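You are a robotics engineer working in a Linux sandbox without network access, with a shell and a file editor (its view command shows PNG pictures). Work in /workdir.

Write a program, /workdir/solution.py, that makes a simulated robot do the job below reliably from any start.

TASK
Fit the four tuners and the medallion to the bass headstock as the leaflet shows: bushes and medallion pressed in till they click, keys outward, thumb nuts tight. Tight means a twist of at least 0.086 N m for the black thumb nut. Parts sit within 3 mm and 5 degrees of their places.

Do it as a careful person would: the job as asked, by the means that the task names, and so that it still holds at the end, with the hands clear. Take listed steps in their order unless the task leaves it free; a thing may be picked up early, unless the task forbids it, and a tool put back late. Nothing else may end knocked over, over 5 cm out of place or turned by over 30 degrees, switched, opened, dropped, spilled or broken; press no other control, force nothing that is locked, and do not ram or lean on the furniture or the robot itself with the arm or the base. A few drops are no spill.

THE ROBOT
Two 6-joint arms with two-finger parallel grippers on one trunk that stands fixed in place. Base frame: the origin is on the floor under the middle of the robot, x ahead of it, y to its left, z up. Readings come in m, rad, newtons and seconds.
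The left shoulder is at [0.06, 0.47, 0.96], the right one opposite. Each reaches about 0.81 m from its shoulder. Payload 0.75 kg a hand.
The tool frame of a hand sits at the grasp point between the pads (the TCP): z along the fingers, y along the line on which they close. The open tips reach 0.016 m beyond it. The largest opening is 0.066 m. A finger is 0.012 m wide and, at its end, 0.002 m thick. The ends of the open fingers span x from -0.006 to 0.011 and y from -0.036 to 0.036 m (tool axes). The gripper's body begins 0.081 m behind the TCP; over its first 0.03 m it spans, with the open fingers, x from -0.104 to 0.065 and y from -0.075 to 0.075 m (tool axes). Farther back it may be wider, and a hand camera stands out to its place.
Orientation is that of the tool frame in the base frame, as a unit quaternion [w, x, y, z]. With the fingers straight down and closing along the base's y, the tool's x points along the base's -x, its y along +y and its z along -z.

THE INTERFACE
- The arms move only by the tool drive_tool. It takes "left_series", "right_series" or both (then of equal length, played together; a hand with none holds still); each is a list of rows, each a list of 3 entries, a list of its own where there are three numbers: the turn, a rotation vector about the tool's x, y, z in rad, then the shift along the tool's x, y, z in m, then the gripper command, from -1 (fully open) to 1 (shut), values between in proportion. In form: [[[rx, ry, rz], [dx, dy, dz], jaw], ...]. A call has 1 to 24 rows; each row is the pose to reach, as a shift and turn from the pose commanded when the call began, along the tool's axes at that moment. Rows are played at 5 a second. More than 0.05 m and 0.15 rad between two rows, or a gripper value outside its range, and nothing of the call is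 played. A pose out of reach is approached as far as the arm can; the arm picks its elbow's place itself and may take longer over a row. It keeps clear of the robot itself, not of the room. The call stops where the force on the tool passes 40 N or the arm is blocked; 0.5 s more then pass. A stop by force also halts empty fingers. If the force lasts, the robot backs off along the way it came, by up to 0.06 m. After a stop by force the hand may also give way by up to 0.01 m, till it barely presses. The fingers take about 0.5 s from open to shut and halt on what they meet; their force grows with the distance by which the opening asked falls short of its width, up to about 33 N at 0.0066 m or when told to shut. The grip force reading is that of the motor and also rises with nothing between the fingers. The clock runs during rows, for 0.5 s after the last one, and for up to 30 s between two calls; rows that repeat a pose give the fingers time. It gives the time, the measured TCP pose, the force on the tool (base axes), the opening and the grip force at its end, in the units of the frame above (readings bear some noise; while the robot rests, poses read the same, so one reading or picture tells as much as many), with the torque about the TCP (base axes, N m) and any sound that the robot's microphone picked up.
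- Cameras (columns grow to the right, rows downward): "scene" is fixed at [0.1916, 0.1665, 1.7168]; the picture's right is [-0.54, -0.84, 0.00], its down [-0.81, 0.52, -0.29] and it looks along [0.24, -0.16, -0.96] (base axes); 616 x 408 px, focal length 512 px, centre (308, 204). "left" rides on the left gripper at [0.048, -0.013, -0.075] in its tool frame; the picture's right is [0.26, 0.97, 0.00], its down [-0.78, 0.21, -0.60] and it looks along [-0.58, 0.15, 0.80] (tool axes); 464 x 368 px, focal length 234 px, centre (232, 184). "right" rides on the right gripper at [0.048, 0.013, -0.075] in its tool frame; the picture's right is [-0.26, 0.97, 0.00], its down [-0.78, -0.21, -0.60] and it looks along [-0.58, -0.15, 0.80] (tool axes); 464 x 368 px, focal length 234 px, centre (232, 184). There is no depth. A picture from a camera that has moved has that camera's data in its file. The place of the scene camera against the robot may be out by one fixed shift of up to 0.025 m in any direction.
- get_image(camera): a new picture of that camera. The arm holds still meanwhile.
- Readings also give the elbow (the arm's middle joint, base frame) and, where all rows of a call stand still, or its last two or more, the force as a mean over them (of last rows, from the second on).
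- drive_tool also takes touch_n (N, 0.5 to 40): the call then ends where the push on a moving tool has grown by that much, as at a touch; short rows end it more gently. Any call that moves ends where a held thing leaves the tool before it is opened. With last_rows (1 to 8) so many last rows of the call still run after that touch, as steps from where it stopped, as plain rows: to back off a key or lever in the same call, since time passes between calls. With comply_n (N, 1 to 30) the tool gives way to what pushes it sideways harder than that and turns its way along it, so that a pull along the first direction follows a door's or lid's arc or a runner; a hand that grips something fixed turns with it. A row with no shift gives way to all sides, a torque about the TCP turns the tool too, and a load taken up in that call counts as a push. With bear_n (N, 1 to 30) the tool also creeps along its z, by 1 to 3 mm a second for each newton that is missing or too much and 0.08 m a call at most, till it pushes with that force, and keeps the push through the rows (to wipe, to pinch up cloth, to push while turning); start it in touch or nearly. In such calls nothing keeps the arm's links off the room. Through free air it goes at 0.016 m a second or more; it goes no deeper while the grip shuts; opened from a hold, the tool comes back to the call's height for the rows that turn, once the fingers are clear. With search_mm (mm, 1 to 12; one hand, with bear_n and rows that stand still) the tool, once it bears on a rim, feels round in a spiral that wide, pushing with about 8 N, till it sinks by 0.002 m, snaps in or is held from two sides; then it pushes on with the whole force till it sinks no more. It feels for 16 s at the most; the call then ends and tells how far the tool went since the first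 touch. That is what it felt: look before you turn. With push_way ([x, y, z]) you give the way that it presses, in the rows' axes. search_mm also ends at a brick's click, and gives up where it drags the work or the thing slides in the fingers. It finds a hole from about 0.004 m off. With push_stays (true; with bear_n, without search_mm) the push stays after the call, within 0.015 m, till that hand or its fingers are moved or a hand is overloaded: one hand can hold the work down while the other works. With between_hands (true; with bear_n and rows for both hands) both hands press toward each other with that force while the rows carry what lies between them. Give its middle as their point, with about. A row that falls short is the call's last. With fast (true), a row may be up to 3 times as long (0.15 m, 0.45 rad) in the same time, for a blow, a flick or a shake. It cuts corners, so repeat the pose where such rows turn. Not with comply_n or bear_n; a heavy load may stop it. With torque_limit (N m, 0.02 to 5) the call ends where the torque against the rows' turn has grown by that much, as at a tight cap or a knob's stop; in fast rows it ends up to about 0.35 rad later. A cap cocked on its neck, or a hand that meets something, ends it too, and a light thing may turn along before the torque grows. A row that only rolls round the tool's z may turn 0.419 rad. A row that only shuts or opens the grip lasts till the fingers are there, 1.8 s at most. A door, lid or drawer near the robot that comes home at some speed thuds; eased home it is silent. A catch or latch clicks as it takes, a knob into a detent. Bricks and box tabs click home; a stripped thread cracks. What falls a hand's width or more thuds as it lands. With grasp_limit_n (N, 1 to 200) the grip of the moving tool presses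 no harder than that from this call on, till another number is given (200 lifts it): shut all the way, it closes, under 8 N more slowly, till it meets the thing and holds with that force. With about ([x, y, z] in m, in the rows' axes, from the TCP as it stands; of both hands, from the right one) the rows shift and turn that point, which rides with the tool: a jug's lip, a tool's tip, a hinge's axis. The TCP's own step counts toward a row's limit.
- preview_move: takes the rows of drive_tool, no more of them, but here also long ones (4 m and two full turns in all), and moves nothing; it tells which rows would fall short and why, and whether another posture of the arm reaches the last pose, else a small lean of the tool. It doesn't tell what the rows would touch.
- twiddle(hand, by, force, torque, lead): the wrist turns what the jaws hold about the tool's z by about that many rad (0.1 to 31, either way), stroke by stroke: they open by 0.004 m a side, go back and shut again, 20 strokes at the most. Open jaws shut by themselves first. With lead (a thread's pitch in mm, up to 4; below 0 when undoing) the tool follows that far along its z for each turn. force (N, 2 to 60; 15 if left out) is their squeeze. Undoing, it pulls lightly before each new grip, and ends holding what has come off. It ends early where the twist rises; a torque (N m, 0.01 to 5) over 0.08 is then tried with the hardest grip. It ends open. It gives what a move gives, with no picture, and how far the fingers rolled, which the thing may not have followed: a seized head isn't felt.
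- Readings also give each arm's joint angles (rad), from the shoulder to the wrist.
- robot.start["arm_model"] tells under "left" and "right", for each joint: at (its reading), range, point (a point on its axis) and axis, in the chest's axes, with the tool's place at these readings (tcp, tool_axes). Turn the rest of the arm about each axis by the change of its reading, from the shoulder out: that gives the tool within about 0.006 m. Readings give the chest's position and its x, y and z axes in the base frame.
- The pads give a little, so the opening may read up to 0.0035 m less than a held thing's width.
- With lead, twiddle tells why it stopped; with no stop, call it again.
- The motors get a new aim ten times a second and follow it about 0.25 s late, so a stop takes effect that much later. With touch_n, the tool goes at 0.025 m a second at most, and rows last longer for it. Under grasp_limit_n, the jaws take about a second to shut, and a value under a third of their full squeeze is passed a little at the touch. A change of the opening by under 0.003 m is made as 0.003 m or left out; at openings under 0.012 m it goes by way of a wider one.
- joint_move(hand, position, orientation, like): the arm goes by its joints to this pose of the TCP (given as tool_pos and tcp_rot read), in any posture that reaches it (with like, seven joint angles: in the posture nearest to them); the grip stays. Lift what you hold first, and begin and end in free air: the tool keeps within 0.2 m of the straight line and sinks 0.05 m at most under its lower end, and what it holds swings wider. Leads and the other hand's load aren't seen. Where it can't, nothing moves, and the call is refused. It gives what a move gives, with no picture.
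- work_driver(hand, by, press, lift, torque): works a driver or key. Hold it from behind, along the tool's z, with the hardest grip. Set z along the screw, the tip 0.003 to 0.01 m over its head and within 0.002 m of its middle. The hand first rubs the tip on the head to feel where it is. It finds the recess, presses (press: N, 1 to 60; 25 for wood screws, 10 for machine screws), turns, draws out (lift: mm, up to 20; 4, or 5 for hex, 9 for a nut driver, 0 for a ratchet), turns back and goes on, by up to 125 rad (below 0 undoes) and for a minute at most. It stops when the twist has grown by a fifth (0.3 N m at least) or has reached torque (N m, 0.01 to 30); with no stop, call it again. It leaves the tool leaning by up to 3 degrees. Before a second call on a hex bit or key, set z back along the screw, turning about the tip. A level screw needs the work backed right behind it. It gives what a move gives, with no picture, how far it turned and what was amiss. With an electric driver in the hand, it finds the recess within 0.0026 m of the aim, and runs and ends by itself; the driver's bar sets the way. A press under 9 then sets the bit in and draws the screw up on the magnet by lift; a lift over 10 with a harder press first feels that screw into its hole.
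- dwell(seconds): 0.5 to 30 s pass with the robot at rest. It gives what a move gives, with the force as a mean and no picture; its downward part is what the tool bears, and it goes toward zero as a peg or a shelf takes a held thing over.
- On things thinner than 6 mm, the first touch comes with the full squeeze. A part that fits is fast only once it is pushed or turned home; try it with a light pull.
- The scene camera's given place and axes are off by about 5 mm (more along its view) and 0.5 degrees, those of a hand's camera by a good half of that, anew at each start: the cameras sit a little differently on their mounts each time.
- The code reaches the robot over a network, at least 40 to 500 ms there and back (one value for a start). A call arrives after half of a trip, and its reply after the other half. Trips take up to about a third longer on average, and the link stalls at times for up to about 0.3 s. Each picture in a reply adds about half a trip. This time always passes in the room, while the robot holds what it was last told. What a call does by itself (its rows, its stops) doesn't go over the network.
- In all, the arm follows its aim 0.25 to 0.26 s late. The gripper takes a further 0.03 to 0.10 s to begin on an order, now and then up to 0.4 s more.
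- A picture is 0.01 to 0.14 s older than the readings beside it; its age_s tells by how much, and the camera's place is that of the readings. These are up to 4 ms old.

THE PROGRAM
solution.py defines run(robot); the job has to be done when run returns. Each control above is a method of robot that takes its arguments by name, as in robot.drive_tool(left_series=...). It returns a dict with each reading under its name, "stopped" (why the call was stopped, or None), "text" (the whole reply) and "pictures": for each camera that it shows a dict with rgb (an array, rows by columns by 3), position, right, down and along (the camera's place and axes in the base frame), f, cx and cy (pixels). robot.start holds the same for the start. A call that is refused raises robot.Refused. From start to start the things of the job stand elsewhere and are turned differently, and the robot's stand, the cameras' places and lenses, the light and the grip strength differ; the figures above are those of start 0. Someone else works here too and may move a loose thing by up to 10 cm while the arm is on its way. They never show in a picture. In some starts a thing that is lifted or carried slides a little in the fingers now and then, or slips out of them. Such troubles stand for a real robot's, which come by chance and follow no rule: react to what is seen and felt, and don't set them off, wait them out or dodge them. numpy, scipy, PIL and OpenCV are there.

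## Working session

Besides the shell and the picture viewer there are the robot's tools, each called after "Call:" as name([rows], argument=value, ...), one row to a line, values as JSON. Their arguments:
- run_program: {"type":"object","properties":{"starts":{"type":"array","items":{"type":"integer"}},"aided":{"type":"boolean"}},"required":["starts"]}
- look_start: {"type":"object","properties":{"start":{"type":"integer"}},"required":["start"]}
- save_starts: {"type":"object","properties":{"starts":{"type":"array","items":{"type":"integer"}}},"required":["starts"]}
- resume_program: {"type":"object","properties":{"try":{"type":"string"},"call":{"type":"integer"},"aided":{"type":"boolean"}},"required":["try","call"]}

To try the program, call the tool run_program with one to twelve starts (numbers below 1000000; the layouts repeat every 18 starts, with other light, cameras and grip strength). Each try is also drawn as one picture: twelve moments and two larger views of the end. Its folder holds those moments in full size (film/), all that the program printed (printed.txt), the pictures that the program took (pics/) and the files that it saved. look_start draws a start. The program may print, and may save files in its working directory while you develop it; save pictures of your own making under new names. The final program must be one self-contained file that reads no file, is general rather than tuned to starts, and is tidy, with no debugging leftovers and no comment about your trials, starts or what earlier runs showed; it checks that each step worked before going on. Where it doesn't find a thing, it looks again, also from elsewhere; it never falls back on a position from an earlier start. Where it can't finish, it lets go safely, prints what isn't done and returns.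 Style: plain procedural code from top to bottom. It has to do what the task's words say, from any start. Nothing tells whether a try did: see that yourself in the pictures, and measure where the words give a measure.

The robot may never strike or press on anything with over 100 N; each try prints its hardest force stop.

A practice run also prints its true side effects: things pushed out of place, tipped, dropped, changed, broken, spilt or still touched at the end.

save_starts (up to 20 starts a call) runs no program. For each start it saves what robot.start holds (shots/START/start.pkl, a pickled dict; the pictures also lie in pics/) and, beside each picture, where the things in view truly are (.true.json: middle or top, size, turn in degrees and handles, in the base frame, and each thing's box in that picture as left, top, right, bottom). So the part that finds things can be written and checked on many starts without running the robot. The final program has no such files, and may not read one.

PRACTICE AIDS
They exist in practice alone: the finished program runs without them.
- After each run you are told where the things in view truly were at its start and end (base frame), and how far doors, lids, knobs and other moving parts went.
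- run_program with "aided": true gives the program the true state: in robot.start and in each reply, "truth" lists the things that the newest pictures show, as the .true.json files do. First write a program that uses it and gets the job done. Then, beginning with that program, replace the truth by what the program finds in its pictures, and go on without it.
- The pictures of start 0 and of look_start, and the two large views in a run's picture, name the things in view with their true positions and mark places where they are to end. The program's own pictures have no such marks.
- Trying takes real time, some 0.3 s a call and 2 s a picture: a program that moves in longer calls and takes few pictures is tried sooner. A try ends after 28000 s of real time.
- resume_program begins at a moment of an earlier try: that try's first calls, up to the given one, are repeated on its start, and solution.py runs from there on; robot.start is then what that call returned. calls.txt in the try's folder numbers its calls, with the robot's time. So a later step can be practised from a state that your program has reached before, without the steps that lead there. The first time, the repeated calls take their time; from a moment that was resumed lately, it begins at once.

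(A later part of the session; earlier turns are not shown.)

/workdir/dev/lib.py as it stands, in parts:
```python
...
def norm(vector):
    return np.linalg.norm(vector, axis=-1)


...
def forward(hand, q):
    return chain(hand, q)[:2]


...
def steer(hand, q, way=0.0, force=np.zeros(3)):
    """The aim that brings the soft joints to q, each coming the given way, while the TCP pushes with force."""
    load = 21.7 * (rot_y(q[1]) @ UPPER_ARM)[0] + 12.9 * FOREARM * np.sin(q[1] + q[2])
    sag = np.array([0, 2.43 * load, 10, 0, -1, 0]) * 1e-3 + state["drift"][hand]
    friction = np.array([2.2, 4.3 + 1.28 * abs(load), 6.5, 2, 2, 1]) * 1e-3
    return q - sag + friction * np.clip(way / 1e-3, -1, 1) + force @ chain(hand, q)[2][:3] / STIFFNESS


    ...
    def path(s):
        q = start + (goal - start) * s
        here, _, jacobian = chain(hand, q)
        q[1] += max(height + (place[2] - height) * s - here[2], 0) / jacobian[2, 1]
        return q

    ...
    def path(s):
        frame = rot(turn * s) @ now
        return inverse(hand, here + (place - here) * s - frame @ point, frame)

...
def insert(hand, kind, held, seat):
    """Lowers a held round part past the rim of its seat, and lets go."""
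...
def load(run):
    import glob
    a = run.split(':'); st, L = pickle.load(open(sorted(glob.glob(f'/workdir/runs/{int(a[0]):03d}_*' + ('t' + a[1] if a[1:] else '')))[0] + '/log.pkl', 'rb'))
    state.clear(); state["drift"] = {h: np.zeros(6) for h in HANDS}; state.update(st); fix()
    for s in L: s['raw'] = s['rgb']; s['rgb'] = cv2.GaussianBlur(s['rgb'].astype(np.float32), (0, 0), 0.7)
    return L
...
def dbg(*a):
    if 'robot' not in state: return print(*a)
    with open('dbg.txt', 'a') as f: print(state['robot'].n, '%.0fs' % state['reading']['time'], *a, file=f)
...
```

```bash
cd /workdir && cat src/h_plate.py src/i_nut.py src/j_post.py src/m_job.py src/z_dev.py; cat dev/full.py dev/x.py dev/d.py dev/ev.sh dev/ed.py dev/vis.py
```

```text
# ---------------------------------------------------------------- the plates

EYE = (0, STUD_OFFSET, -1.8)
STUD_TOP = (0, STUD_OFFSET, STUD_HEIGHT - 1.8)


def plate_pose(seat, head):
    """Where a plate belongs: with its key outward."""
    return head @ pose_at(np.array(seat) * MM, rot_z(np.pi * (seat[0] < 0)))


def plate_grip(along, heading, lean, side=0.0):
    """The tool's pose on a plate, with the fingertips either side of the worm or its shaft."""
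    tip_over = rot([side, 0, 0])
    axes = tip_over @ attitude(heading, lean, np.pi)
    return pose_at((WORM + tip_over @ [along - 2 * np.cos(heading), 0, -4.5]) * MM - axes @ HEEL, axes)


def strain(hand, pose):
    """How near a pose of the tool comes to the arm's limits: over 0 it is too near."""
    q = inverse(hand, spot_on(pose), pose[:3, :3])
    stretch = norm(wrist_of(hand, spot_on(pose), pose[:3, :3]))
    return max((stretch - 0.58) * 6, abs(q[5]) - 2.8, abs(q[3]) - 2.2, 0.3 - q[4], q[4] - 1.95)


def grasp_plate(hand, pose, grip):
    """Takes hold of a plate and raises it a little; gives its pose in the tool frame."""
    goal = pose @ grip
    travel(hand, HEEL, spot_on(goal, *HEEL / MM) + UP * 0.022, goal[:3, :3], gap=0.02)
    pose, score = sight([take(hand)], "plate", pose, 0.008)
    if score < 0.4:
        raise RuntimeError("the plate has been moved")
    goal = pose @ grip
    slide(hand, HEEL, spot_on(goal, *HEEL / MM) + UP * MM, goal[:3, :3], 0.008)
    settle(hand, HEEL, spot_on(goal, *HEEL / MM), 1 * MM, 0.6 * MM)
    show('at', hand, HEEL, spot_on(goal, *HEEL / MM))
    shut(hand)
    held = np.linalg.inv(tool_pose(hand)) @ pose
    slide(hand, HEEL, where(hand, HEEL) + UP * 0.007)
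    return check_hold(hand, take(hand), "plate", held)


def restage(hand, pose, final_grip):
    """Lays a plate down where one has lain, turned so that it can be taken with final_grip."""
    grips = [(lean * 3 + abs(side) * 6, plate_grip(26, heading, lean, side)) for heading in (0, np.pi)
             for lean in np.arange(0, 41, 10) * DEG for side in np.arange(-16, 17, 8) * DEG]
    plans = []
    for spot in state["free spots"]:
        room = min([norm(spot - spot_on(other, 20)) - 0.09 for other in state["loose"]["plate"]]
                   + [norm((spot - spot_on(state["head"]))[:2]) - 0.15, 0])
        for turn in np.arange(0, 360, 10) * DEG:
            stage = pose_at(spot - rot_z(turn) @ [0.02, 0, 0], rot_z(turn))
            for awkwardness, grip in grips * bool(strain(hand, stage @ final_grip) < 0.3):
                worst = max(strain(hand, pose @ grip), strain(hand, stage @ grip), strain(hand, stage @ final_grip))
                rolls = [inverse(hand, spot_on(goal), goal[:3, :3])[5] for goal in (pose @ grip, stage @ grip)]
                plans.append((max(worst, -0.1) * 20 + abs(rolls[0] - rolls[1]) * 0.3 + awkwardness - room * 200, grip, stage))
    cost, grip, stage = min(plans, key=lambda plan: plan[0])
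    dbg('restage', round(cost, 2), P6(stage, state["head"]))
    held = grasp_plate(hand, pose, grip)
    if norm(spot_on(np.linalg.inv(state["head"]) @ pose)[:2]) < 0.13:
        slide(hand, HEEL, where(hand, HEEL) + pose[:3, 0] * 0.025)
    goal = stage @ np.linalg.inv(held)
    travel(hand, spot_on(held), spot_on(stage) + UP * 3 * MM, goal[:3, :3])
    feel_down(hand, spot_on(held), spot_on(stage), -1 * MM, patience=2)
    set_gap(hand, 0.02)
    slide(hand, HEEL, where(hand, HEEL) + UP * 0.025)
    return stage


def final_plate_grip(hand, seat):
    sense = np.sign(seat[0])
    grips = [plate_grip(0, np.pi * (sense < 0), lean * DEG, -sense * max(lean - 30, 0) * DEG) for lean in range(18, 42)]
    return next((grip for grip in grips if strain(hand, plate_pose(seat, state["head"]) @ grip) < -0.02), grips[-1])


def lay_plate(hand, seat, held):
    """Threads a held plate onto its stud, lowers it round its bush and lets go."""
    goal = plate_pose(seat, state["head"])
    for attempt in range(6):
        travel(hand, spot_on(held, *EYE), spot_on(goal, *STUD_TOP) + UP * (3 if attempt else 6) * MM,
               (goal @ np.linalg.inv(held))[:3, :3])
        shot = take(hand)
        held, goal = check_hold(hand, shot, "plate", held), plate_pose(seat, head_in(shot))
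        if attempt and feel_down(hand, spot_on(held, *EYE), spot_on(goal, *STUD_TOP), 3.5 * MM) > 2.5 * MM:
            break
    else:
        raise RuntimeError("the plate does not go onto its stud")
    held = check_hold(hand, take(hand), "plate", held)
    feel_down(hand, spot_on(held, z=-1.8), spot_on(goal, z=2), 3 * MM,
              lambda: wrap(turn_of(goal) - turn_of(tool_pose(hand) @ held)), 8)
    peek(hand, 'plate', spot_on(goal, 23))
    set_gap(hand, 0.015)
    rise(hand)


def put_plate(kind, seat):
    hand, pose = next_part(kind, seat)
    grip = final_plate_grip(hand, seat)
    state["free spots"].append(spot_on(pose, 20))
    dbg('FETCH plate', P6(pose, state["head"]), round(strain(hand, pose @ grip), 2))
    if strain(hand, pose @ grip) > 0 or norm((spot_on(pose) - spot_on(state["head"]))[:2]) < 0.115:
        pose = restage(hand, pose, grip)
    lay_plate(hand, seat, grasp_plate(hand, pose, grip))


# ---------------------------------------------------------------- the thumb nuts

PAD = np.array([3.3, 0, 13]) * MM
ROLL_LIMIT = 2.75
ROLL_STIFFNESS = 8.0
THREAD = 37.0
TWIST = 0.21


def stroke(hand, angle):
    """Rolls the hand about the line from the wrist to the pads; tells whether the twist stopped it."""
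    centre, axes = where(hand, PAD), tool(hand)[1]
    line_of_roll = (PAD + UP * HAND_LENGTH) / norm(PAD + UP * HAND_LENGTH)
    frames = [axes @ rot(line_of_roll * part) for part in np.linspace(0, angle, int(angle / 0.135) + 2)]
    aims = [steer(hand, inverse(hand, centre - frame @ PAD, frame), 0, -2 * UP) for frame in frames]
    return play(hand, aims, torque_limit=0.025 + 0.12 * np.arccos(-axes[2, 2]))


def regrip(hand, place, roll, squeeze, heading=0.0):
    """Opens the fingers, rolls the hand and shuts them again on the nut, as upright as the reach allows."""
    set_gap(hand, 0.034)
    play(hand, [np.r_[aim(hand)[:5], roll]])
    lean = np.arccos(-reaching(hand, place, 8 * DEG, PAD, 0.585)[2, 2])
    slide(hand, PAD, place, attitude(bearing(hand, place) + heading, lean, roll))
    settle(hand, PAD, place, 0.7 * MM, 1 * MM)
    if set_gap(hand, 0, grasp_limit_n=squeeze) < 12 * MM:
        raise RuntimeError("the nut is not on its stud")
    show('regrip lean %.0f' % (lean / DEG), hand, PAD, place)


def is_tight(hand, place):
    """Twists a nut about its own axis in small steps; tells whether it stands firm against that."""
    regrip(hand, place, 0.0, 200, 0.3)
    centre, axes = where(hand, PAD), tool(hand)[1]
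    firm = 0
    for _ in range(28):
        turned = rotvec(axes @ tool(hand)[1].T)[2]
        frame = rot_z(-turned - TWIST / ROLL_STIFFNESS * (1.15 if firm else 1.5)) @ axes
        q = inverse(hand, centre - frame @ PAD, frame)
        if play(hand, [steer(hand, q, (q - true_joints(hand)) * np.eye(6)[0])] * 2):
            return False
        twist = (q[5] - true_joints(hand)[5]) * ROLL_STIFFNESS
        dbg('twist %.2f %.2f %.3f' % (twist, -reading(hand, 'ft_torque')[2], turned))
        firm = firm + 1 if twist > 0.75 * TWIST else 0
        if firm == 2:
            return True
    return False


def screw_down(seat):
    """Turns a nut down to its seat, stroke by stroke, till it is tight.

    The first stroke starts with both pads level, so that the nut meets its thread straight.
    """
    top = spot_on(state["head"], *seat)
    hand = min(HANDS, key=lambda hand: norm(top - SHOULDER[hand]))
    top = spot_on(head_in(look_at(hand, top, 0.135)), *seat)
    travel(hand, PAD, top + UP * 3 * MM, flipped(hand, top, lean_for(hand, top)), gap=0.034)
    turned = 0.0
    for _ in range(20):
        angle = np.clip(THREAD - turned, 1.25, 2 * ROLL_LIMIT) if turned else ROLL_LIMIT + 0.25
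        roll = -angle / 2 if turned else -0.25
        place = top - UP * (0.7 + 4.8 * min(turned / THREAD, 1)) * MM
        regrip(hand, place, roll, 14)
        stopped = stroke(hand, angle)
        turned += true_joints(hand)[5] - roll
        show('turned %.1f' % turned, hand, PAD, place); peek(hand, 'nut', place)
        if (turned > THREAD - 0.3 or stopped and turned > THREAD / 2) and is_tight(hand, place):
            set_gap(hand, 0.034)
            peek(hand, 'nut', place)
            return rise(hand)
    raise RuntimeError("the nut does not get tight")




# ---------------------------------------------------------------- the string posts

def post_profile(ray, outward):
    """The outline of an upright post, seen along a ray, as far as the fingers leave it free."""
    ahead = ray * [1, 1, 0] / norm(ray[:2])
    across = np.cross(ahead, UP) * np.sign(np.cross(ahead, UP) @ outward)
    edges = [(1, 10.8, z) for z in range(9)] + [(side, 6.6, z) for side in (1, -1) for z in np.r_[18:33, 43:49:0.5]]
    sides = [[(side * radius * across - z * UP) * MM, side * across, UP, ANY] for side, radius, z in edges]
    foot, gear = ring(6.3, ANY, z=-49), ring(10.8, ANY)
    return np.r_[sides, foot[foot[:, 1] @ ahead < 0], gear[(gear[:, 1] @ ahead > 0) & (gear[:, 1] @ across > 0)]]


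def check_swing(hand, held):
    """Measures, with the other hand's camera, how far a post has swung between the pads; gives its pose in them."""
    other, top = other_than(hand), where(hand, spot_on(held))
    outward = rot_z(np.arctan2(*tool(hand)[1][1::-1, 2]))[:, 0]
    guesses = np.mgrid[-4:4.1:0.4, -3:3.1:1.5, -25:25:0.4].reshape(3, -1).T
    shifts = guesses[:, :2] @ [outward, UP] * MM
    turns = Rotation.from_rotvec(guesses[:, 2:] * np.cross(outward, UP) * DEG).as_matrix()
    scores = 0
    try:
        look_from_side(other, top - UP * 0.02)
        for height in (26, 17, 8):
            slide(hand, spot_on(held), top + UP * height * MM)
            shot, here = {**take(other), "slack": state["side slack"][other]}, where(hand, spot_on(held))
            shape = post_profile(here - camera(shot)[0], outward)
            pixels, onward = (project(shot, camera(shot), here + shifts[:, None] + points @ turns.transpose(0, 2, 1))
                              for points in (shape[:, 0], shape[:, 0] + shape[:, 2] * 1e-4))
            scores -= np.mean(edges_at(shot, pixels) * np.exp(-2j * np.angle((onward - pixels) @ [1, 1j])), 1).real
            LOG[-1]['post'] = (here, outward)
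    finally:
        park(other)
    dbg('swing', guesses[scores.argmax()], round(scores.max() / 3, 2), truth('post', here))
    return pose_at(spot_on(held), tool(hand)[1].T @ turns[scores.argmax()])


# ---------------------------------------------------------------- the job

def find_placed(kind, seat):
    """Looks at a seat; gives the pose of the part there against the pose that it should have, or None."""
    goal = plate_pose(seat, np.eye(4)) if kind == "plate" else pose_at(np.array(seat) * MM)
    target = spot_on(state["head"] @ goal, 15 * (kind == "plate"))
    shots = look_across(state["at work"], target + UP * max(level(8) - target[2], 0), 0.135)
    goal = head_in(shots[1]) @ goal
    pose, score = sight(shots, kind, goal, 2.5 * MM, range(0, 13, 3))
    dbg('placed', [has_colours(kind, shot, pose) for shot in shots].count(True), truth(kind, spot_on(goal, 23 * (kind == 'plate'))))
    return np.linalg.inv(goal) @ pose if score > 0.55 else None


def put_round(kind, seat):
    hand, held = fetch(kind, seat)
    insert(hand, kind, held, seat)


def let_go():
    """Frees the working hand; what it holds goes back to where it was taken."""
    hand = state["at work"]
    if hand is None:
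        return
    if state["taken at"] and state["gap"][hand] == 0 and reading(hand, "finger_gap") > 2 * MM:
        place, axes = state["taken at"]
        slide(hand, TIP, np.r_[where(hand, TIP)[:2], level(CRUISE + 50)])
        travel(hand, TIP, np.r_[place[:2], level(CRUISE + 50)], axes)
        slide(hand, TIP, place, axes)
    state["taken at"] = None
    set_gap(hand, max(state["gap"][hand], reading(hand, "finger_gap") + 8 * MM))
    rise(hand)


def persist(step, *arguments):
    """Does a step, and does it again after a mishap."""
    for tries_left in range(4, -1, -1):
        try:
            return step(*arguments)
        except RuntimeError as mishap:
            dbg('MISHAP', mishap)
            if not tries_left:
                raise
            let_go()


def place_part(kind, seat):
    """Brings a part to a seat, again after a mishap, till it is seen there."""
    for _ in range(6):
        try:
            (put_plate if kind == "plate" else put_round)(kind, seat)
        except RuntimeError as mishap:
            dbg('MISHAP', mishap)
            let_go()
        state["taken at"] = None
        pose = persist(find_placed, kind, seat)
        T = [t for t in state['robot'].truth or [] if kind in t['name'] and norm((t['centre'] - spot_on(pose_at([0.533, 0.063, 0.784]) @ plate_pose(seat, np.eye(4)), 23 * (kind == 'plate')))[:2]) < 0.004]
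        if kind != 'medallion':
            if bool(T) != (pose is not None): dbg('WRONG')
            if T: return pose
        elif pose is not None:
            return pose
    raise RuntimeError(f"no {kind} could be put at its place")


def fit(kind, seat):
    clicks = state["clicks"] + (kind in ("bush", "medallion"))
    TAG[0] = 'neg' + kind; find_placed(kind, seat); TAG[0] = kind
    place_part(kind, seat)
    if kind == "nut":
        persist(screw_down, seat)
    elif kind != "plate":
        persist(press_home, kind, seat, clicks)
    if kind != "plate":
        state["marks"][seat[:2]] = posed(SHAPES[kind], pose_at(np.array(seat) * MM))


import pickle, sys
np.set_printoptions(precision=2, suppress=True, linewidth=200)
LOG = []
class Counted:
    def __init__(s, robot): s.robot = robot; s.n = 0; s.truth = None; s.Refused = robot.Refused
    def __getattr__(s, name):
        def call(**k):
            r = getattr(s.robot, name)(**k); s.n += 1
            if name == 'get_image': s.truth = r.get('truth'); s.raw = r['pictures'][k['camera']]['rgb']
            return r
        return call
def begin(robot):
    state.update(robot=Counted(robot), reading=robot.start, told={}, gap={h: FULL_GAP for h in HANDS}, errors={h: np.zeros(12) for h in HANDS}, clicks=0, drift={h: np.zeros(6) for h in HANDS}, loose={k: [] for k in SEATS}, marks={tuple(h): ring(HOLE_RADIUS, DARK, h) for h in HOLES}); state.update({'at work': None, 'taken at': None, 'free spots': [], 'side slack': {}, 'press offset': 0.0})
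_take = take
TAG = ['']
def take(hand):
    s = _take(hand); r = state['robot']
    LOG.append({**s, 'rgb': np.array(r.raw, np.uint8), 'n': r.n, 'truth': r.truth, 'tag': TAG[0]})
    return s
MOVES = []
_play = play
def play(hand, aims, gap=None, **o):
    q0 = true_joints(hand); a0 = aim(hand); r = _play(hand, aims, gap, **o)
    MOVES.append(dict(hand=hand, n=state['robot'].n, q0=q0, a0=a0, a=aim(hand), q=true_joints(hand), rows=len(aims), F=reading(hand, 'wrist_force'), T=reading(hand, 'ft_torque'), t=state['reading']['time'], tag=TAG[0]))
    if r: dbg('STOP', r)
    if state['reading'].get('heard'): dbg('HEARD', state['reading']['heard'])
    return r
def keep(): return {k: v for k, v in state.items() if k not in ('robot', 'reading', 'shots')}
def save(): pickle.dump((keep(), LOG), open('log.pkl', 'wb')); pickle.dump(MOVES, open('moves.pkl', 'wb'))
def checkpoint(name):
    state['reading'] = state['robot'].dwell(seconds=0.5)
    pickle.dump(keep(), open(f'ck_{state["robot"].n}.pkl', 'wb')); dbg('CHECKPOINT', name)
def restore(robot, run, n):
    begin(robot); state.update(pickle.load(open(f'/workdir/runs/{run}/ck_{n}.pkl', 'rb'))); state['robot'].n = n; fix()
def fix():
    H = state.get('head')
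    if H is not None and H.ndim == 1: state['head'] = pose_at(H[:3], rot_z(H[3]))
def P6(p, ref=np.eye(4)):
    p = np.linalg.inv(ref) @ p; return np.r_[spot_on(p) / MM, rotvec(p[:3, :3]) / DEG].round(1)
def load(run):
    import glob
    a = run.split(':'); st, L = pickle.load(open(sorted(glob.glob(f'/workdir/runs/{int(a[0]):03d}_*' + ('t' + a[1] if a[1:] else '')))[0] + '/log.pkl', 'rb'))
    state.clear(); state["drift"] = {h: np.zeros(6) for h in HANDS}; state.update(st); fix()
    for s in L: s['raw'] = s['rgb']; s['rgb'] = cv2.GaussianBlur(s['rgb'].astype(np.float32), (0, 0), 0.7)
    return L
def show(t, h, point=None, ref=None):
    p = where(h, TIP if point is None else point); A = rot_z(bearing(h, p)); r = state['reading']
    dbg(t, ((p - ref) @ A * 1e3).round(1), 'F', (reading(h, 'wrist_force') @ A).round().astype(int), 'gap', reading(h, 'finger_gap'))
def extra():
    return ' | '.join(l for l in state['reading']['text'].split('\n') if not l.startswith(('time', 'left_', 'right_', 'chest', 'left joints', 'right joints', 'stops so far')))
def truth(name, near):
    T = [t for t in state['robot'].truth or [] if name in t['name']]
    if not T: return ''
    t = min(T, key=lambda t: norm(t['centre'] - near[:3])); return f"truth {t['centre']} tilt {t['tilt']} yaw {t['yaw']}"
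def peek(h, name, near):
    if state['robot'].truth is not None: take(h); dbg('peek', truth(name, near))
def dbg(*a):
    if 'robot' not in state: return print(*a)
    with open('dbg.txt', 'a') as f: print(state['robot'].n, '%.0fs' % state['reading']['time'], *a, file=f)
def observer(h='right'):
    p = np.array([0.47, -0.06, 0.87]) if h == 'right' else np.array([0.44, 0.17, 0.86])
    R = attitude(bearing(h, p) + SIDE[h] * -0.6, 22 * DEG, 0); swing(h, p + [-0.05, 0.08 * SIDE[h], 0.1], R); swing(h, p, R)
def run(robot):
    begin(robot)
    try:
        for hand in HANDS:
            reset_aim(hand); park(hand)
        find_headstock(); TAG[0] = 'survey'
        survey({kind: len(seats) for kind, seats in SEATS.items()}, SHOULDER['right'])
        for kind in SEATS:
            for seat in SEATS[kind]:
                checkpoint(kind); TAG[0] = kind
                fit(kind, seat)
        TAG[0] = 'end'; look_at('left', spot_on(state['head']), 0.22); park('left'); dbg('DONE'); print('DONE')
    except RuntimeError as e: dbg('GAVE UP', e); print('GAVE UP', e)
    finally: save()
def run(robot):
    print(robot.start['text']); print(robot.start.keys())
import sys,re,glob
a=sys.argv[1].split(':');lo=int(sys.argv[2]) if sys.argv[2:] else 0;hi=int(sys.argv[3]) if sys.argv[3:] else 1e9
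last=None;out=[]
for l in open(f'/workdir/runs/{int(a[0]):03d}_start{a[1]}/dbg.txt'):
    l=re.sub(r'\s+',' ',l).replace('[ ','[').replace(' ]',']').replace('; the commanded pose is now the measured one','').replace('-0. ','0 ').replace('-0.]','0]').replace('. ',' ').replace('.]',']').replace(' 0 0 0 0]',']').replace('truth ','').strip()
    w=l.split()
    if not lo<=int(w[0])<=hi or w[2]=='regrip': continue
    k=w[2]
    if k=='peck': t=re.search(r'\[.*?\]',l).group(0).strip('[]').split()[2]
    elif k=='twist': t=w[3][1:]+'/'+w[4][1:]
    elif k=='turned': t=w[3]
    elif k=='press': t=w[3]+re.search(r'\[.*?\]',l).group(0)
    elif k=='peek' and last=='turned': k='turned';t='(z%s t%s y%s)'%(w[5][3:-1],w[7],w[9]) if w[3:] else ''
    elif k=='STOP' and 'torque grew' in l: k='turned';t='STOP'
    else: out.append(l);last=None;continue
    if k==last: out[-1]+=' '+t
    else: out.append(f'{w[0]} {w[1]} {k} {t}')
    last=k
print('\n'.join(out))
#!/bin/bash
for d in /workdir/runs/$(printf %03d $1)_start*; do echo "== ${d##*start}: $(grep -E "MISHAP|STOP|GONE|GAVE|HEARD|WRONG|NOTE" $d/dbg.txt | grep -v "torque grew" | grep -v "HEARD snap$" | sed -E 's/; the commanded.*//; s/\(the readings.*//; s/stopped in //; s/ hand\)/)/; s/ [0-9]+s / /; s/the force on the tool passed its limit at //; s/the held thing //' | grep -v "MISHAP row" | tr -s ' ' | head -${2:-8} | tr '\n' '|')"; done
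def sub(f,*pairs):
    f='/workdir/src/'+f;s=open(f).read()
    for a,b in zip(pairs[::2],pairs[1::2]):
        assert a in s,(f,a)
        s=s.replace(a,b)
    open(f,'w').write(s)
def setdef(f,name,text):
    import re
    f='/workdir/src/'+f;s=open(f).read()
    m=re.search(r'^def '+name+r'\(.*?(?=^\S|\Z)',s,re.S|re.M);assert m,name
    body=m.group(0);tail=body[len(body.rstrip()):]
    s=s[:m.start()]+(text.strip('\n')+tail if text else '')+s[m.end():]
    open(f,'w').write(s)
from lib import *
from mont import mont
def draw(s,shapes=(),scale=1,centre=None,half=60,eye=None):
    eye=camera(s) if eye is None else eye
    im=s['raw'][...,::-1];o=np.zeros(2)
    if centre is not None:
        c=project(s,eye,np.array(centre)) if len(centre)==3 else np.array(centre);o=(c-half).round();im=cv2.warpAffine(im,np.array([[1,0,-o[0]],[0,1,-o[1]]],float),(2*half,2*half))
    im=cv2.resize(im,None,fx=scale,fy=scale,interpolation=cv2.INTER_CUBIC if scale>1 else cv2.INTER_AREA)
    for k,sh in enumerate(shapes):
        for u in project(s,eye,sh[:,0] if sh.ndim==3 else sh):
            u=(u-o+0.5)*scale-0.5
            if abs(u).max()<5000: cv2.circle(im,(int(round(u[0])),int(round(u[1]))),1 if scale>1.9 else 0,[(0,255,0),(0,0,255),(255,0,255),(255,0,0)][k%4],-1)
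    cv2.putText(im,f"{s['n']} {s['tag']}",(3,12),0,0.4,(0,255,0),1)
    return im
def out(ims,cols): mont(ims,'/workdir/v/m.png',cols)
```

```bash
cd /workdir && ls; ls runs 2>/dev/null | tail -20; df -h . | tail -1; cat dev/pn.py dev/pr.py dev/t1.py dev/moved.py dev/mv.py
```

```text
build.sh
dev
pics
runs
shots
solution.py
src
start0
v
037_start3
037_start4
037_start5
037_start6
037_start7
037_start8
038_start7
039_start1
039_start10
039_start11
039_start12
039_start13
039_start14
039_start15
039_start16
039_start17
039_start2
039_start3
039_start9
040_start2
/dev/vda        252G  7.3G   74G   9% /
import sys,re,glob,numpy as np
np.set_printoptions(precision=2,suppress=True,linewidth=200)
R={}
for d in sorted(sum([glob.glob(f'/workdir/runs/{int(a):03d}_*') for a in sys.argv[1:]],[])):
    L=open(d+'/dbg.txt').read().split('\n')
    for i,l in enumerate(L):
        w=l.split()
        if w[2:3]==['CHECKPOINT']: kind=w[3]; neg=True
        if w[2:3]==['FETCH']: neg=False
        if w[2:3]==['placed']:
            v=[float(x) for x in re.findall(r'-?\d+\.\d*',L[i-1])]
            R.setdefault((kind,neg),[]).append([v[-1],np.hypot(*v[:2]),v[2],int(w[3]),int(d.split('start')[1]),int(w[0])])
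for k in sorted(R):
    v=np.array(R[k]); print(k,len(v),'score',np.percentile(v[:,0],[0,5,50,95,100]),'' if k[1] else ('xy',np.percentile(v[:,1],[50,95,100]),'z',np.percentile(v[:,2],[0,5,50,95,100])),'col %.2f'%(v[:,3]>0).mean(), v[np.argsort(v[:,0]*(-1 if k[1] else 1))[:3],4:].astype(int).tolist())
import sys,re,glob,numpy as np
for d in sorted(sum([glob.glob(f'/workdir/runs/{int(a):03d}_*') for a in sys.argv[1:]],[])):
    o=[];kind=''
    for l in open(d+'/dbg.txt'):
        w=l.split()
        if w[2]=='CHECKPOINT': kind=w[3]; o.append('|') if kind in('bush','medallion') else 0
        if w[2]=='over': o.append(''); g=float(w[-1])*1e3; fl=''
        if w[2]=='HEARD': fl='*'
        if w[2]=='STOP': fl='!'
        if w[2]=='press': v=re.search(r'\[(.*?)\]',l).group(1).split(); o[-1]='g%.0f %s%s(%s)'%(g,w[3],fl,','.join(v))
    print(d[-2:],' '.join(o)[:420])
import sys; sys.path.insert(0,'dev')
from lib import *
for r in sys.argv[1:]:
    L=load(r); o=[];prev=None
    W=pose_at([0.533,0.063,0.784])@np.linalg.inv(state['head'])
    for s in L:
        k=s['tag']
        if k in LENGTHS and 0.013<s['gap']<0.024 and s['truth']:
            p,A,_=shot_chain(s); tip=(W@np.r_[p+A@TIP,1])[:3]
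            T=[t for t in s['truth'] if k in t['name']]
            if not T: continue
            t=min(T,key=lambda t:norm(t['centre']-tip)); top=np.array(t['centre'])+UP*LENGTHS[k]/2*MM
            if norm(top-tip)>0.02: continue
            near=norm(tip[:2]-[0.533,0.05])<0.085
            if not near: prev=(tip-top); 
            elif prev is not None:
                o.append('%s%s %.1f>%.1f g%.1f'%(k[0],s['hand'][0],-prev[2]*1e3,(top-tip)[2]*1e3,s['gap']*1e3)); prev=None
    print(r,' | '.join(o))
import sys; sys.path.insert(0,'dev')
from lib import *
for r in sys.argv[1:]:
    L=load(r); known={}
    for s in L:
        p,A,_=shot_chain(s); tip=p+A@TIP
        for t in s['truth'] or []:
            k=t['name']; c=np.array(t['centre']); K=known.setdefault(k,[])
            if s['tag'] in ('','survey') and len(K)<4 and all(norm(c-o)>0.004 for o in K): K.append(c); continue
            if all(norm(c-o)>0.004 for o in K) and (norm(c-tip)>0.045 or s['gap']>0.03) and not (abs(c[0]-0.533)<0.05 and abs(c[1]-0.045)<0.075 and c[2]>0.77):
                print(r,s['n'],s['tag'],k,t['centre'],t.get('tilt'),t['yaw']); K.append(c)
import sys; sys.path.insert(0,'dev')
from lib import *
r=sys.argv[1]; load(r); a=r.split(':'); M=pickle.load(open(f'/workdir/runs/{int(a[0]):03d}_start{a[1]}/moves.pkl','rb'))
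for m in M:
    if int(sys.argv[2])<=m['n']<=int(sys.argv[3]):
        p,A=forward(m['hand'],m['q']); print(m['n'],m['hand'][0],m['rows'],(m['q']/DEG).round(1),((p+A@TIP)*1e3).round(1),m['F'].round())
```

```bash
cd /workdir && python dev/pn.py 39; cat > dev/t4.py <<'E'
import sys,glob; sys.path.insert(0,'dev')
from lib import *
for d in sorted(glob.glob('/workdir/runs/039_*')):
    load('39:'+d.split('start')[1]); M=pickle.load(open(d+'/moves.pkl','rb')); o=[]
    for m in M:
        h=m['hand']; e=norm(forward(h,steer(h,m['q']))[0]-forward(h,m['a'])[0])
        if e>0.009 and m['rows']!=4: o.append('%d:%s:%d:%.0f'%(m['n'],m['tag'],m['rows'],e*1e3))
    print(d[-2:],len(o),' '.join(o[:10]))
E
python dev/t4.py; python dev/d.py 39:13 | grep -n -E "twist|turned" | cut -c1-260 | tail -12
```

```text
('bush', False) 50 score [0.43 0.63 0.85 0.88 0.89] ('xy', array([0.55, 2.42, 3.42]), 'z', array([-2.2 , -0.95,  0.5 ,  1.92,  5.2 ])) col 0.00 [[17, 439], [17, 281], [2, 778]]
('bush', True) 44 score [0.5  0.53 0.58 0.64 0.65]  col 0.00 [[16, 143], [11, 160], [16, 261]]
('medallion', False) 9 score [0.89 0.89 0.91 0.93 0.93] ('xy', array([0.61, 0.83, 0.89]), 'z', array([0.  , 0.08, 0.8 , 1.54, 1.7 ])) col 1.00 [[11, 1650], [3, 1563], [13, 1534]]
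('medallion', True) 9 score [0.04 0.04 0.06 0.1  0.11]  col 0.00 [[10, 1465], [13, 1491], [3, 1527]]
('nut', False) 36 score [0.64 0.67 0.73 0.77 0.77] ('xy', array([0.22, 0.58, 0.72]), 'z', array([4.2 , 4.78, 5.9 , 6.72, 7.  ])) col 1.00 [[3, 979], [3, 697], [11, 666]]
('nut', True) 36 score [0.12 0.15 0.23 0.27 0.27]  col 0.03 [[10, 650], [10, 792], [11, 1162]]
('plate', False) 42 score [0.37 0.43 0.81 0.87 0.88] ('xy', array([0.44, 1.04, 2.1 ]), 'z', array([-4.6 , -1.49,  0.05,  0.9 ,  1.2 ])) col 1.00 [[17, 939], [17, 841], [12, 396]]
('plate', True) 46 score [0.3  0.33 0.36 0.42 0.43]  col 1.00 [[10, 545], [11, 529], [12, 531]]
('post', False) 38 score [0.42 0.51 0.61 0.7  0.74] ('xy', array([0.64, 1.06, 2.5 ]), 'z', array([-2.7 , -2.43, -1.65,  1.39,  2.6 ])) col 0.84 [[14, 1463], [12, 1554], [14, 1542]]
('post', True) 36 score [0.37 0.38 0.42 0.46 0.49]  col 0.00 [[12, 1361], [12, 1527], [3, 1263]]
t1 12 190:bush:2:10 237:bush:2:10 274:bush:2:10 314:bush:2:10 367:bush:2:10 387:bush:2:11 472:bush:2:9 487:bush:2:10 502:bush:2:12 544:bush:2:12
10 0 
11 0 
12 2 146:bush:2:10 1222:nut:42:9
13 2 151:bush:2:11 209:bush:2:9
14 2 250:bush:2:10 323:bush:2:9
15 9 137:bush:2:12 210:bush:2:9 273:bush:2:14 287:bush:2:9 340:bush:2:9 546:plate:6:10 648:nut:3:11 1275:nut:42:13 1277:nut:1:15
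16 0 
17 8 334:bush:2:12 348:bush:2:11 368:bush:2:12 453:bush:3:10 454:bush:3:10 455:bush:3:11 456:bush:3:12 1045:plate:3:9
t2 180 2::21:37 5::8:55 9::6:59 11::5:58 13::6:60 15::10:57 17::10:55 19::5:64 21::5:58 23::1:57
t3 1 45::3:11
t9 2 244:bush:2:9 300:bush:2:11
221:660 865s turned 3.0 (z01 t0 y130.0) 8.5 (z t0 y166.0) 14.0 (z99 t0 y-158.0) 19.5 (z99 t0 y-122.0) 25.0 (z98 t0 y-87.0) 30.5 (z97 t0 y-49.0) 36.0 (z97 t0 y-15.0) 37.2 (z96 t0 y-70.0)
222:738 1025s twist .12/0.09 .16/0.14 .11/0.05 .12/0.06 .09/0.07 .11/0.05 .04/0.03 .05/0.00 .06/0.06 .15/0.14 .12/0.16 .16/0.14 .12/0.09 .18/0.15 .13/0.13 .19/0.13 .13/0.15 .21/0.17 .18/0.15
242:816 1114s turned 3.0 (z02 t6 y124.0) 8.5 (z01 t0 y161.0) 14.0 (z t0 y-163.0) 19.5 (z99 t0 y-127.0) 25.0 (z98 t0 y-91.0) 30.5 (z98 t0 y-55.0) 36.0 (z97 t0 y-19.0) 37.2 (z97 t0 y-86.0)
243:886 1262s twist .02/.01 .05/.02 .04/0.00 .04/0.07 .11/0.04 .04/0.01 .10/0.03 .05/0.00 .09/0.04 .07/0.01 .07/0.03 .05/0.01 .07/0.02 .09/0.01 .11/0.01 .12/.02 .08/0.02 .02/.03 .07/0.00 .08/0.00 .05/.03 .10/0.06 .03/0.00 .04/0.02 .06/0.03 .04/0.02 .06/0.01 .0
244:920 1300s turned 38.5 (z97 t0 y141.0)
245:927 1308s twist .08/0.00 .11/0.02 .10/0.04 .14/0.09 .15/0.05 .12/0.11 .13/0.12 .15/0.11 .11/0.12 .12/0.15 .19/0.08 .16/0.08 .09/0.03 .07/0.04 .08/0.05 .11/0.04 .09/0.08 .09/0.08 .16/0.13 .18/0.12
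265:1008 1408s turned 3.0 (z01 t0 y90.0) 8.5 (z t0 y125.0) 14.0 (z99 t0 y160.0) 19.5 (z99 t0 y-162.0) 25.0 (z98 t0 y-126.0) 30.5 (z97 t0 y-90.0) 36.0 (z97 t0 y-54.0) 37.2 (z96 t0 y-97.0)
266:1079 1559s twist .14/0.09 .16/0.15 .15/0.11 .21/0.14 .12/0.17 .19/0.15 .22/0.08
286:1138 1632s turned 3.0 (z01 t0 y120.0) 8.5 (z t0 y157.0) 14.0 (z99 t0 y-168.0) 19.5 (z99 t0 y-131.0) 25.0 (z98 t0 y-96.0) 30.5 (z97 t0 y-60.0) 36.0 (z97 t0 y-23.0) 37.3 (z96 t0 y-75.0)
287:1205 1776s twist .12/0.04 .09/0.04 .00/.03 .09/0.04 .12/0.08 .13/0.06 .11/0.09 .15/0.12 .14/0.08 .14/0.14 .13/0.13 .12/0.18 .19/0.19 .20/0.17
```

```bash
cd /workdir; cat > dev/nt.py <<'E'
import sys,re,glob,numpy as np
for d in sorted(sum([glob.glob(f'/workdir/runs/{int(a):03d}_*') for a in sys.argv[1:]],[])):
    L=open(d+'/dbg.txt').read().split('\n');kind='';o=[];cur=None
    for l in L:
        w=l.split()
        if not w: continue
        if w[2]=='CHECKPOINT':
            if cur: o.append(cur)
            kind=w[3]; cur=dict(tw=[],n=w[0]) if kind=='nut' else None
        if cur is None: continue
        if w[2]=='placed' and 'yaw' in w: cur['drop']=w[-1]
        if w[2]=='turned': cur['turned']=w[3]; cur['tw']=[]
        if w[2]=='peek' and 'yaw' in w: cur['end']=w[-1]; cur['z']=w[6]
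        if w[2]=='twist': cur['tw'].append((float(w[3]),float(w[5])))
    for c in o: print(d[-2:],c['n'],'drop',c.get('drop'),'end',c.get('end'),'d %.0f'%((float(c['drop'])-float(c['end'])+180)%360-180) if 'drop' in c else '',c.get('turned'),' '.join('%.2f@%.0f'%(a,np.degrees(b)) for a,b in c['tw'][-7:]))
E
python dev/nt.py 39
```

```text
10 643 drop -55.0 end -71.0 d 16 37.2 0.13@11 0.14@12 0.13@13 0.14@15 0.15@16 0.17@17 0.19@18
10 785 drop -66.0 end -63.0 d -3 37.2 0.14@2 0.17@3 0.15@4 0.19@5 0.15@6 0.19@6 0.16@7
10 915 drop -62.0 end -56.0 d -6 37.3 0.19@0 0.19@1
10 1057 drop -82.0 end -97.0 d 15 37.3 0.11@29 0.15@31 0.16@32 0.13@34 0.13@34 0.19@36 0.24@37
11 620 drop -63.0 end -77.0 d 14 37.3 0.15@18 0.14@19 0.15@20 0.16@22 0.13@23 0.16@24 0.18@25
11 762 drop -62.0 end -57.0 d -5 35.5 0.16@0 0.10@1 0.17@2 0.17@3
11 1021 drop -65.0 end -77.0 d 12 37.3 0.14@11 0.13@13 0.16@14 0.19@15 0.15@16 0.19@17 0.17@18
11 1155 drop -83.0 end -84.0 d 1 37.3 0.12@18 0.21@19 0.14@20 0.19@21 0.14@22 0.20@22 0.20@23
12 642 drop -62.0 end -62.0 d 0 37.0 0.12@37 0.07@38 0.12@40 0.15@41 0.14@43 0.16@44 0.16@45
12 802 drop -66.0 end -60.0 d -6 36.9 0.13@0 0.16@1 0.22@3
12 933 drop -58.0 end -57.0 d -1 38.5 0.18@0 0.13@1 0.14@2 0.23@3 0.24@4
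12 1129 drop -83.0 end -77.0 d -6 37.2 0.07@4 0.07@6 0.11@8 0.15@9 0.14@10 0.17@12 0.17@13
13 606 drop -65.0 end -77.0 d 12 37.2 0.12@18 0.18@19 0.13@20 0.19@21 0.13@22 0.21@23 0.18@24
13 760 drop -64.0 end 129.0 d 167 38.5 0.07@17 0.08@19 0.11@21 0.09@22 0.09@24 0.16@26 0.18@27
13 950 drop -87.0 end -100.0 d 13 37.2 0.14@0 0.16@1 0.15@3 0.21@4 0.12@5 0.19@6 0.22@7
13 1089 drop -83.0 end -82.0 d -1 37.3 0.15@12 0.14@13 0.14@15 0.13@16 0.12@17 0.19@19 0.20@20
14 612 drop -58.0 end -56.0 d -2 37.0 0.22@0 0.14@1 0.21@1 0.20@2
14 827 drop -67.0 end -62.0 d -5 37.2 0.13@0 0.19@1 0.21@2
14 951 drop -63.0 end -62.0 d -1 37.3 0.18@0 0.18@1
14 1086 drop -83.0 end -100.0 d 17 38.3 0.13@1 0.19@3 0.15@4 0.14@4 0.16@6 0.19@7 0.22@8
15 598 drop -64.0 end -60.0 d -4 37.2 0.13@0 0.12@1 0.13@3 0.21@4 0.19@5
15 745 drop -65.0 end 125.0 d 170 38.5 0.12@25 0.15@27 0.14@28 0.16@29 0.14@31 0.20@31 0.21@32
15 933 drop -61.0 end -35.0 d -26 41.0 0.10@2 0.07@3 0.15@5 0.17@7 0.11@8 0.18@9 0.18@10
15 1194 drop -82.0 end -89.0 d 7 37.3 0.14@17 0.15@19 0.13@20 0.17@21 0.12@22 0.16@23 0.20@24
16 639 drop -65.0 end -62.0 d -3 37.0 0.11@2 0.14@3 0.16@4 0.14@6 0.13@6 0.22@8 0.23@8
16 822 drop -67.0 end -83.0 d 16 37.2 0.09@18 0.17@19 0.15@20 0.13@21 0.13@22 0.19@23 0.16@24
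16 961 drop -86.0 end -83.0 d -3 37.2 0.20@0 0.17@1
16 1084 drop -81.0 end -77.0 d -4 37.2 0.04@25 0.11@27 0.15@29 0.17@30 0.12@32 0.16@33 0.16@34
t3 660 drop -64.0 end -67.0 d 3 37.2 0.08@6 0.13@7 0.11@9 0.15@10 0.15@11 0.20@12 0.21@13
t3 800 drop -61.0 end -70.0 d 9 37.2 0.08@2 0.06@3 0.10@5 0.08@7 0.14@8 0.19@10 0.16@11
t3 933 drop -60.0 end -58.0 d -2 37.2 0.09@29 0.16@31 0.14@32 0.12@33 0.10@34 0.21@36 0.16@37
t3 1092 drop -83.0 end -93.0 d 10 37.2 0.15@24 0.15@25 0.15@27 0.20@28 0.13@29 0.22@30 0.19@31
t9 641 drop -61.0 end 114.0 d -175 39.7 0.11@2 0.06@3 0.09@5 0.11@7 0.11@9 0.17@10 0.18@11
t9 859 drop -65.0 end -60.0 d -5 36.7 0.19@0 0.12@1 0.18@2 0.19@3
t9 984 drop -63.0 end -64.0 d 1 37.2 0.18@0 0.09@1 0.15@2 0.18@4 0.15@5 0.20@6 0.17@7
t9 1117 drop -82.0 end -80.0 d -2 37.3 0.09@13 0.19@14 0.11@15 0.20@16 0.11@17 0.17@18 0.19@19
```

```bash
cd /workdir && python dev/d.py 39:15 960 1195 | cut -c1-420; echo; python dev/d.py 39:9 670 860 | grep -E "turned|twist|MISHAP" | cut -c1-420;  python dev/d.py 39:15 770 933 | grep -E "turned|twist|MISHAP" | cut -c1-420
```

```text
960 1400s peck 3.2 -1.7 -5.3
963 1402s peek [0.554, 0.041, 0.801] tilt 0 yaw -61.0
972 1411s head [0.3 0 -0.1 0 0 0.1]
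972 1411s sight3 [-0.2 0.1 5 0 0 -0.6] 0.73
972 1411s placed 3 [0.554, 0.041, 0.801] tilt 0 yaw -61.0
974 1412s head [-0.1 0.1 -0.2 0 0 0]
982 1428s turned 3.0 (z02 t13 y123.0) 8.5 (z01 t0 y162.0) 14.0 (z t0 y-163.0) 19.5 (z99 t0 y-127.0) 25.0 (z99 t0 y-92.0) 30.5 (z98 t0 y-54.0) 36.0 (z97 t0 y-19.0) 37.2 (z97 t0 y-75.0)
1055 1588s twist .03/0.07 .13/0.04 .01/0.05 .01/0.09 .08/0.01 0.05/0.05 .11/0.06 0.03/0.00 .05/0.05 0.02/.04 .07/0.02 0.00/.02 .05/0.03 .01/0.03 .08/0.05 .04/.03 .08/0.01 .04/.03 .02/0.04 .09/.04 .03/0.03 .05/0.05 .07/0.02 .06/0.07 .08/0.08 .09/0.05 .03/0.09 .01/0.06
1090 1630s turned 38.5 (z97 t0 y177.0)
1096 1637s twist .02/0.05 .02/0.05 .01/0.05 .01/0.02 .05/0.04 0.02/0.02 .15/0.02 0.04/0.01 .03/0.02 .11/0.00 .15/0.02 .08/.01 .13/0.05 .10/0.05 .04/.02 .09/0.09 .03/0.00 .09/0.02 .01/0.06 .11/0.03 .04/0.00 .09/0.07 .05/.01 .10/0.07 .07/0.08 .09/0.04 .04/0.05 0.01/.06
1132 1681s turned 39.8 (z97 t0 y68.0)
1139 1688s twist .13/0.05 0.03/0.08 0.00/0.08 .09/.01 .02/0.02 .11/0.02 .15/0.02 .11/0.04 .02/.01 .14/.01 .08/0.03 .15/0.02 .10/0.02 .09/0.02 .04/0.02 .11/0.00 .02/0.04 .10/0.05 .06/0.04 .10/0.06 .00/0.04 .11/0.02 .03/0.06 .09/0.06 .06/0.11 .06/0.06 .05/0.05 .10/0.07
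1173 1729s turned 41.0 (z96 t0 y-33.0)
1183 1741s twist .12/0.11 .10/0.05 .07/0.03 .15/0.11 .17/0.12 .11/0.12 .18/0.15 .18/0.14
1192 1750s peek [0.554, 0.041, 0.796] tilt 0 yaw -35.0
1194 1752s CHECKPOINT nut

692 978s turned 3.0 (z04 t6 y129.0) 8.5 (z01 t0 y166.0) 14.0 (z t0 y-157.0) 19.5 (z99 t0 y-122.0) 25.0 (z98 t0 y-86.0) 30.5 (z98 t0 y-50.0) 36.0 (z97 t0 y-13.0) 37.2 (z97 t0 y-87.0)
767 1135s twist .07/0.02 .05/0.02 .05/0.06 .03/0.05 .01/0.01 .05/0.06 .00/0.00 .02/0.01 .03/0.02 .06/0.02 .05/0.03 .09/0.02 .07/0.01 .07/0.02 .03/0.03 .07/0.04 .06/0.02 .06/0.01 .07/0.00 .08/0.00 .08/0.02 .03/0.05 .05/0.04 .06/0.02 .04/0.07 .02/0.06 .08/0.05 .08/0.04
801 1178s turned 38.5 (z97 t0 y145.0)
807 1185s twist .06/0.05 .08/0.00 .03/0.00 .11/0.03 .07/0.01 .04/0.02 .05/0.00 .09/0.00 .10/0.03 .06/0.05 .11/0.06 .13/0.08 .09/0.07 .12/0.08 .15/0.11 .14/0.13 .09/0.08 .10/0.08 .08/0.10 .10/0.05 .07/0.06 .03/0.03 .09/0.05 .08/0.11 .12/0.13 .17/0.16 .14/0.08 .16/0.14
841 1226s turned 39.7 (z96 t0 y115.0)
848 1234s twist .09/0.10 .11/0.03 .06/.01 .09/0.05 .11/0.03 .11/0.11 .17/0.14 .18/0.20
798 1148s turned 3.0 (z02 t6 y125.0) 8.5 (z01 t0 y162.0) 14.0 (z t0 y-163.0) 19.5 (z99 t0 y-127.0) 25.0 (z98 t0 y-90.0) 30.5 (z98 t0 y-55.0) 36.0 (z97 t0 y-19.0) 37.2 (z97 t0 y-86.0)
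866 1292s twist .06/.03 .09/0.04 0.02/0.01 .09/0.02 .08/0.04 .07/0.03 .00/.03 .06/0.00 .07/0.04 .01/0.00 .03/0.02 .05/0.02 .04/0.00 .02/.01 .06/0.03 .00/0.03 .05/0.00 .01/.01 .04/0.03 .06/0.04 .01/0.01 .05/0.06 .08/0.06 .01/0.00 .03/.01 .09/0.02 .05/0.02 .04/.01
899 1330s turned 38.5 (z96 t0 y140.0)
906 1338s twist .06/0.07 .12/0.08 .10/0.09 .14/0.12 .16/0.13 .10/0.06 .16/0.11 .15/0.08 .16/0.14 .15/0.12 .13/0.11 .09/0.10 .12/0.11 .03/0.02 .05/0.05 .08/0.01 .10/0.08 .12/0.12 .15/0.16 .14/0.16 .16/0.17 .14/0.15 .20/0.17 .21/0.19
```

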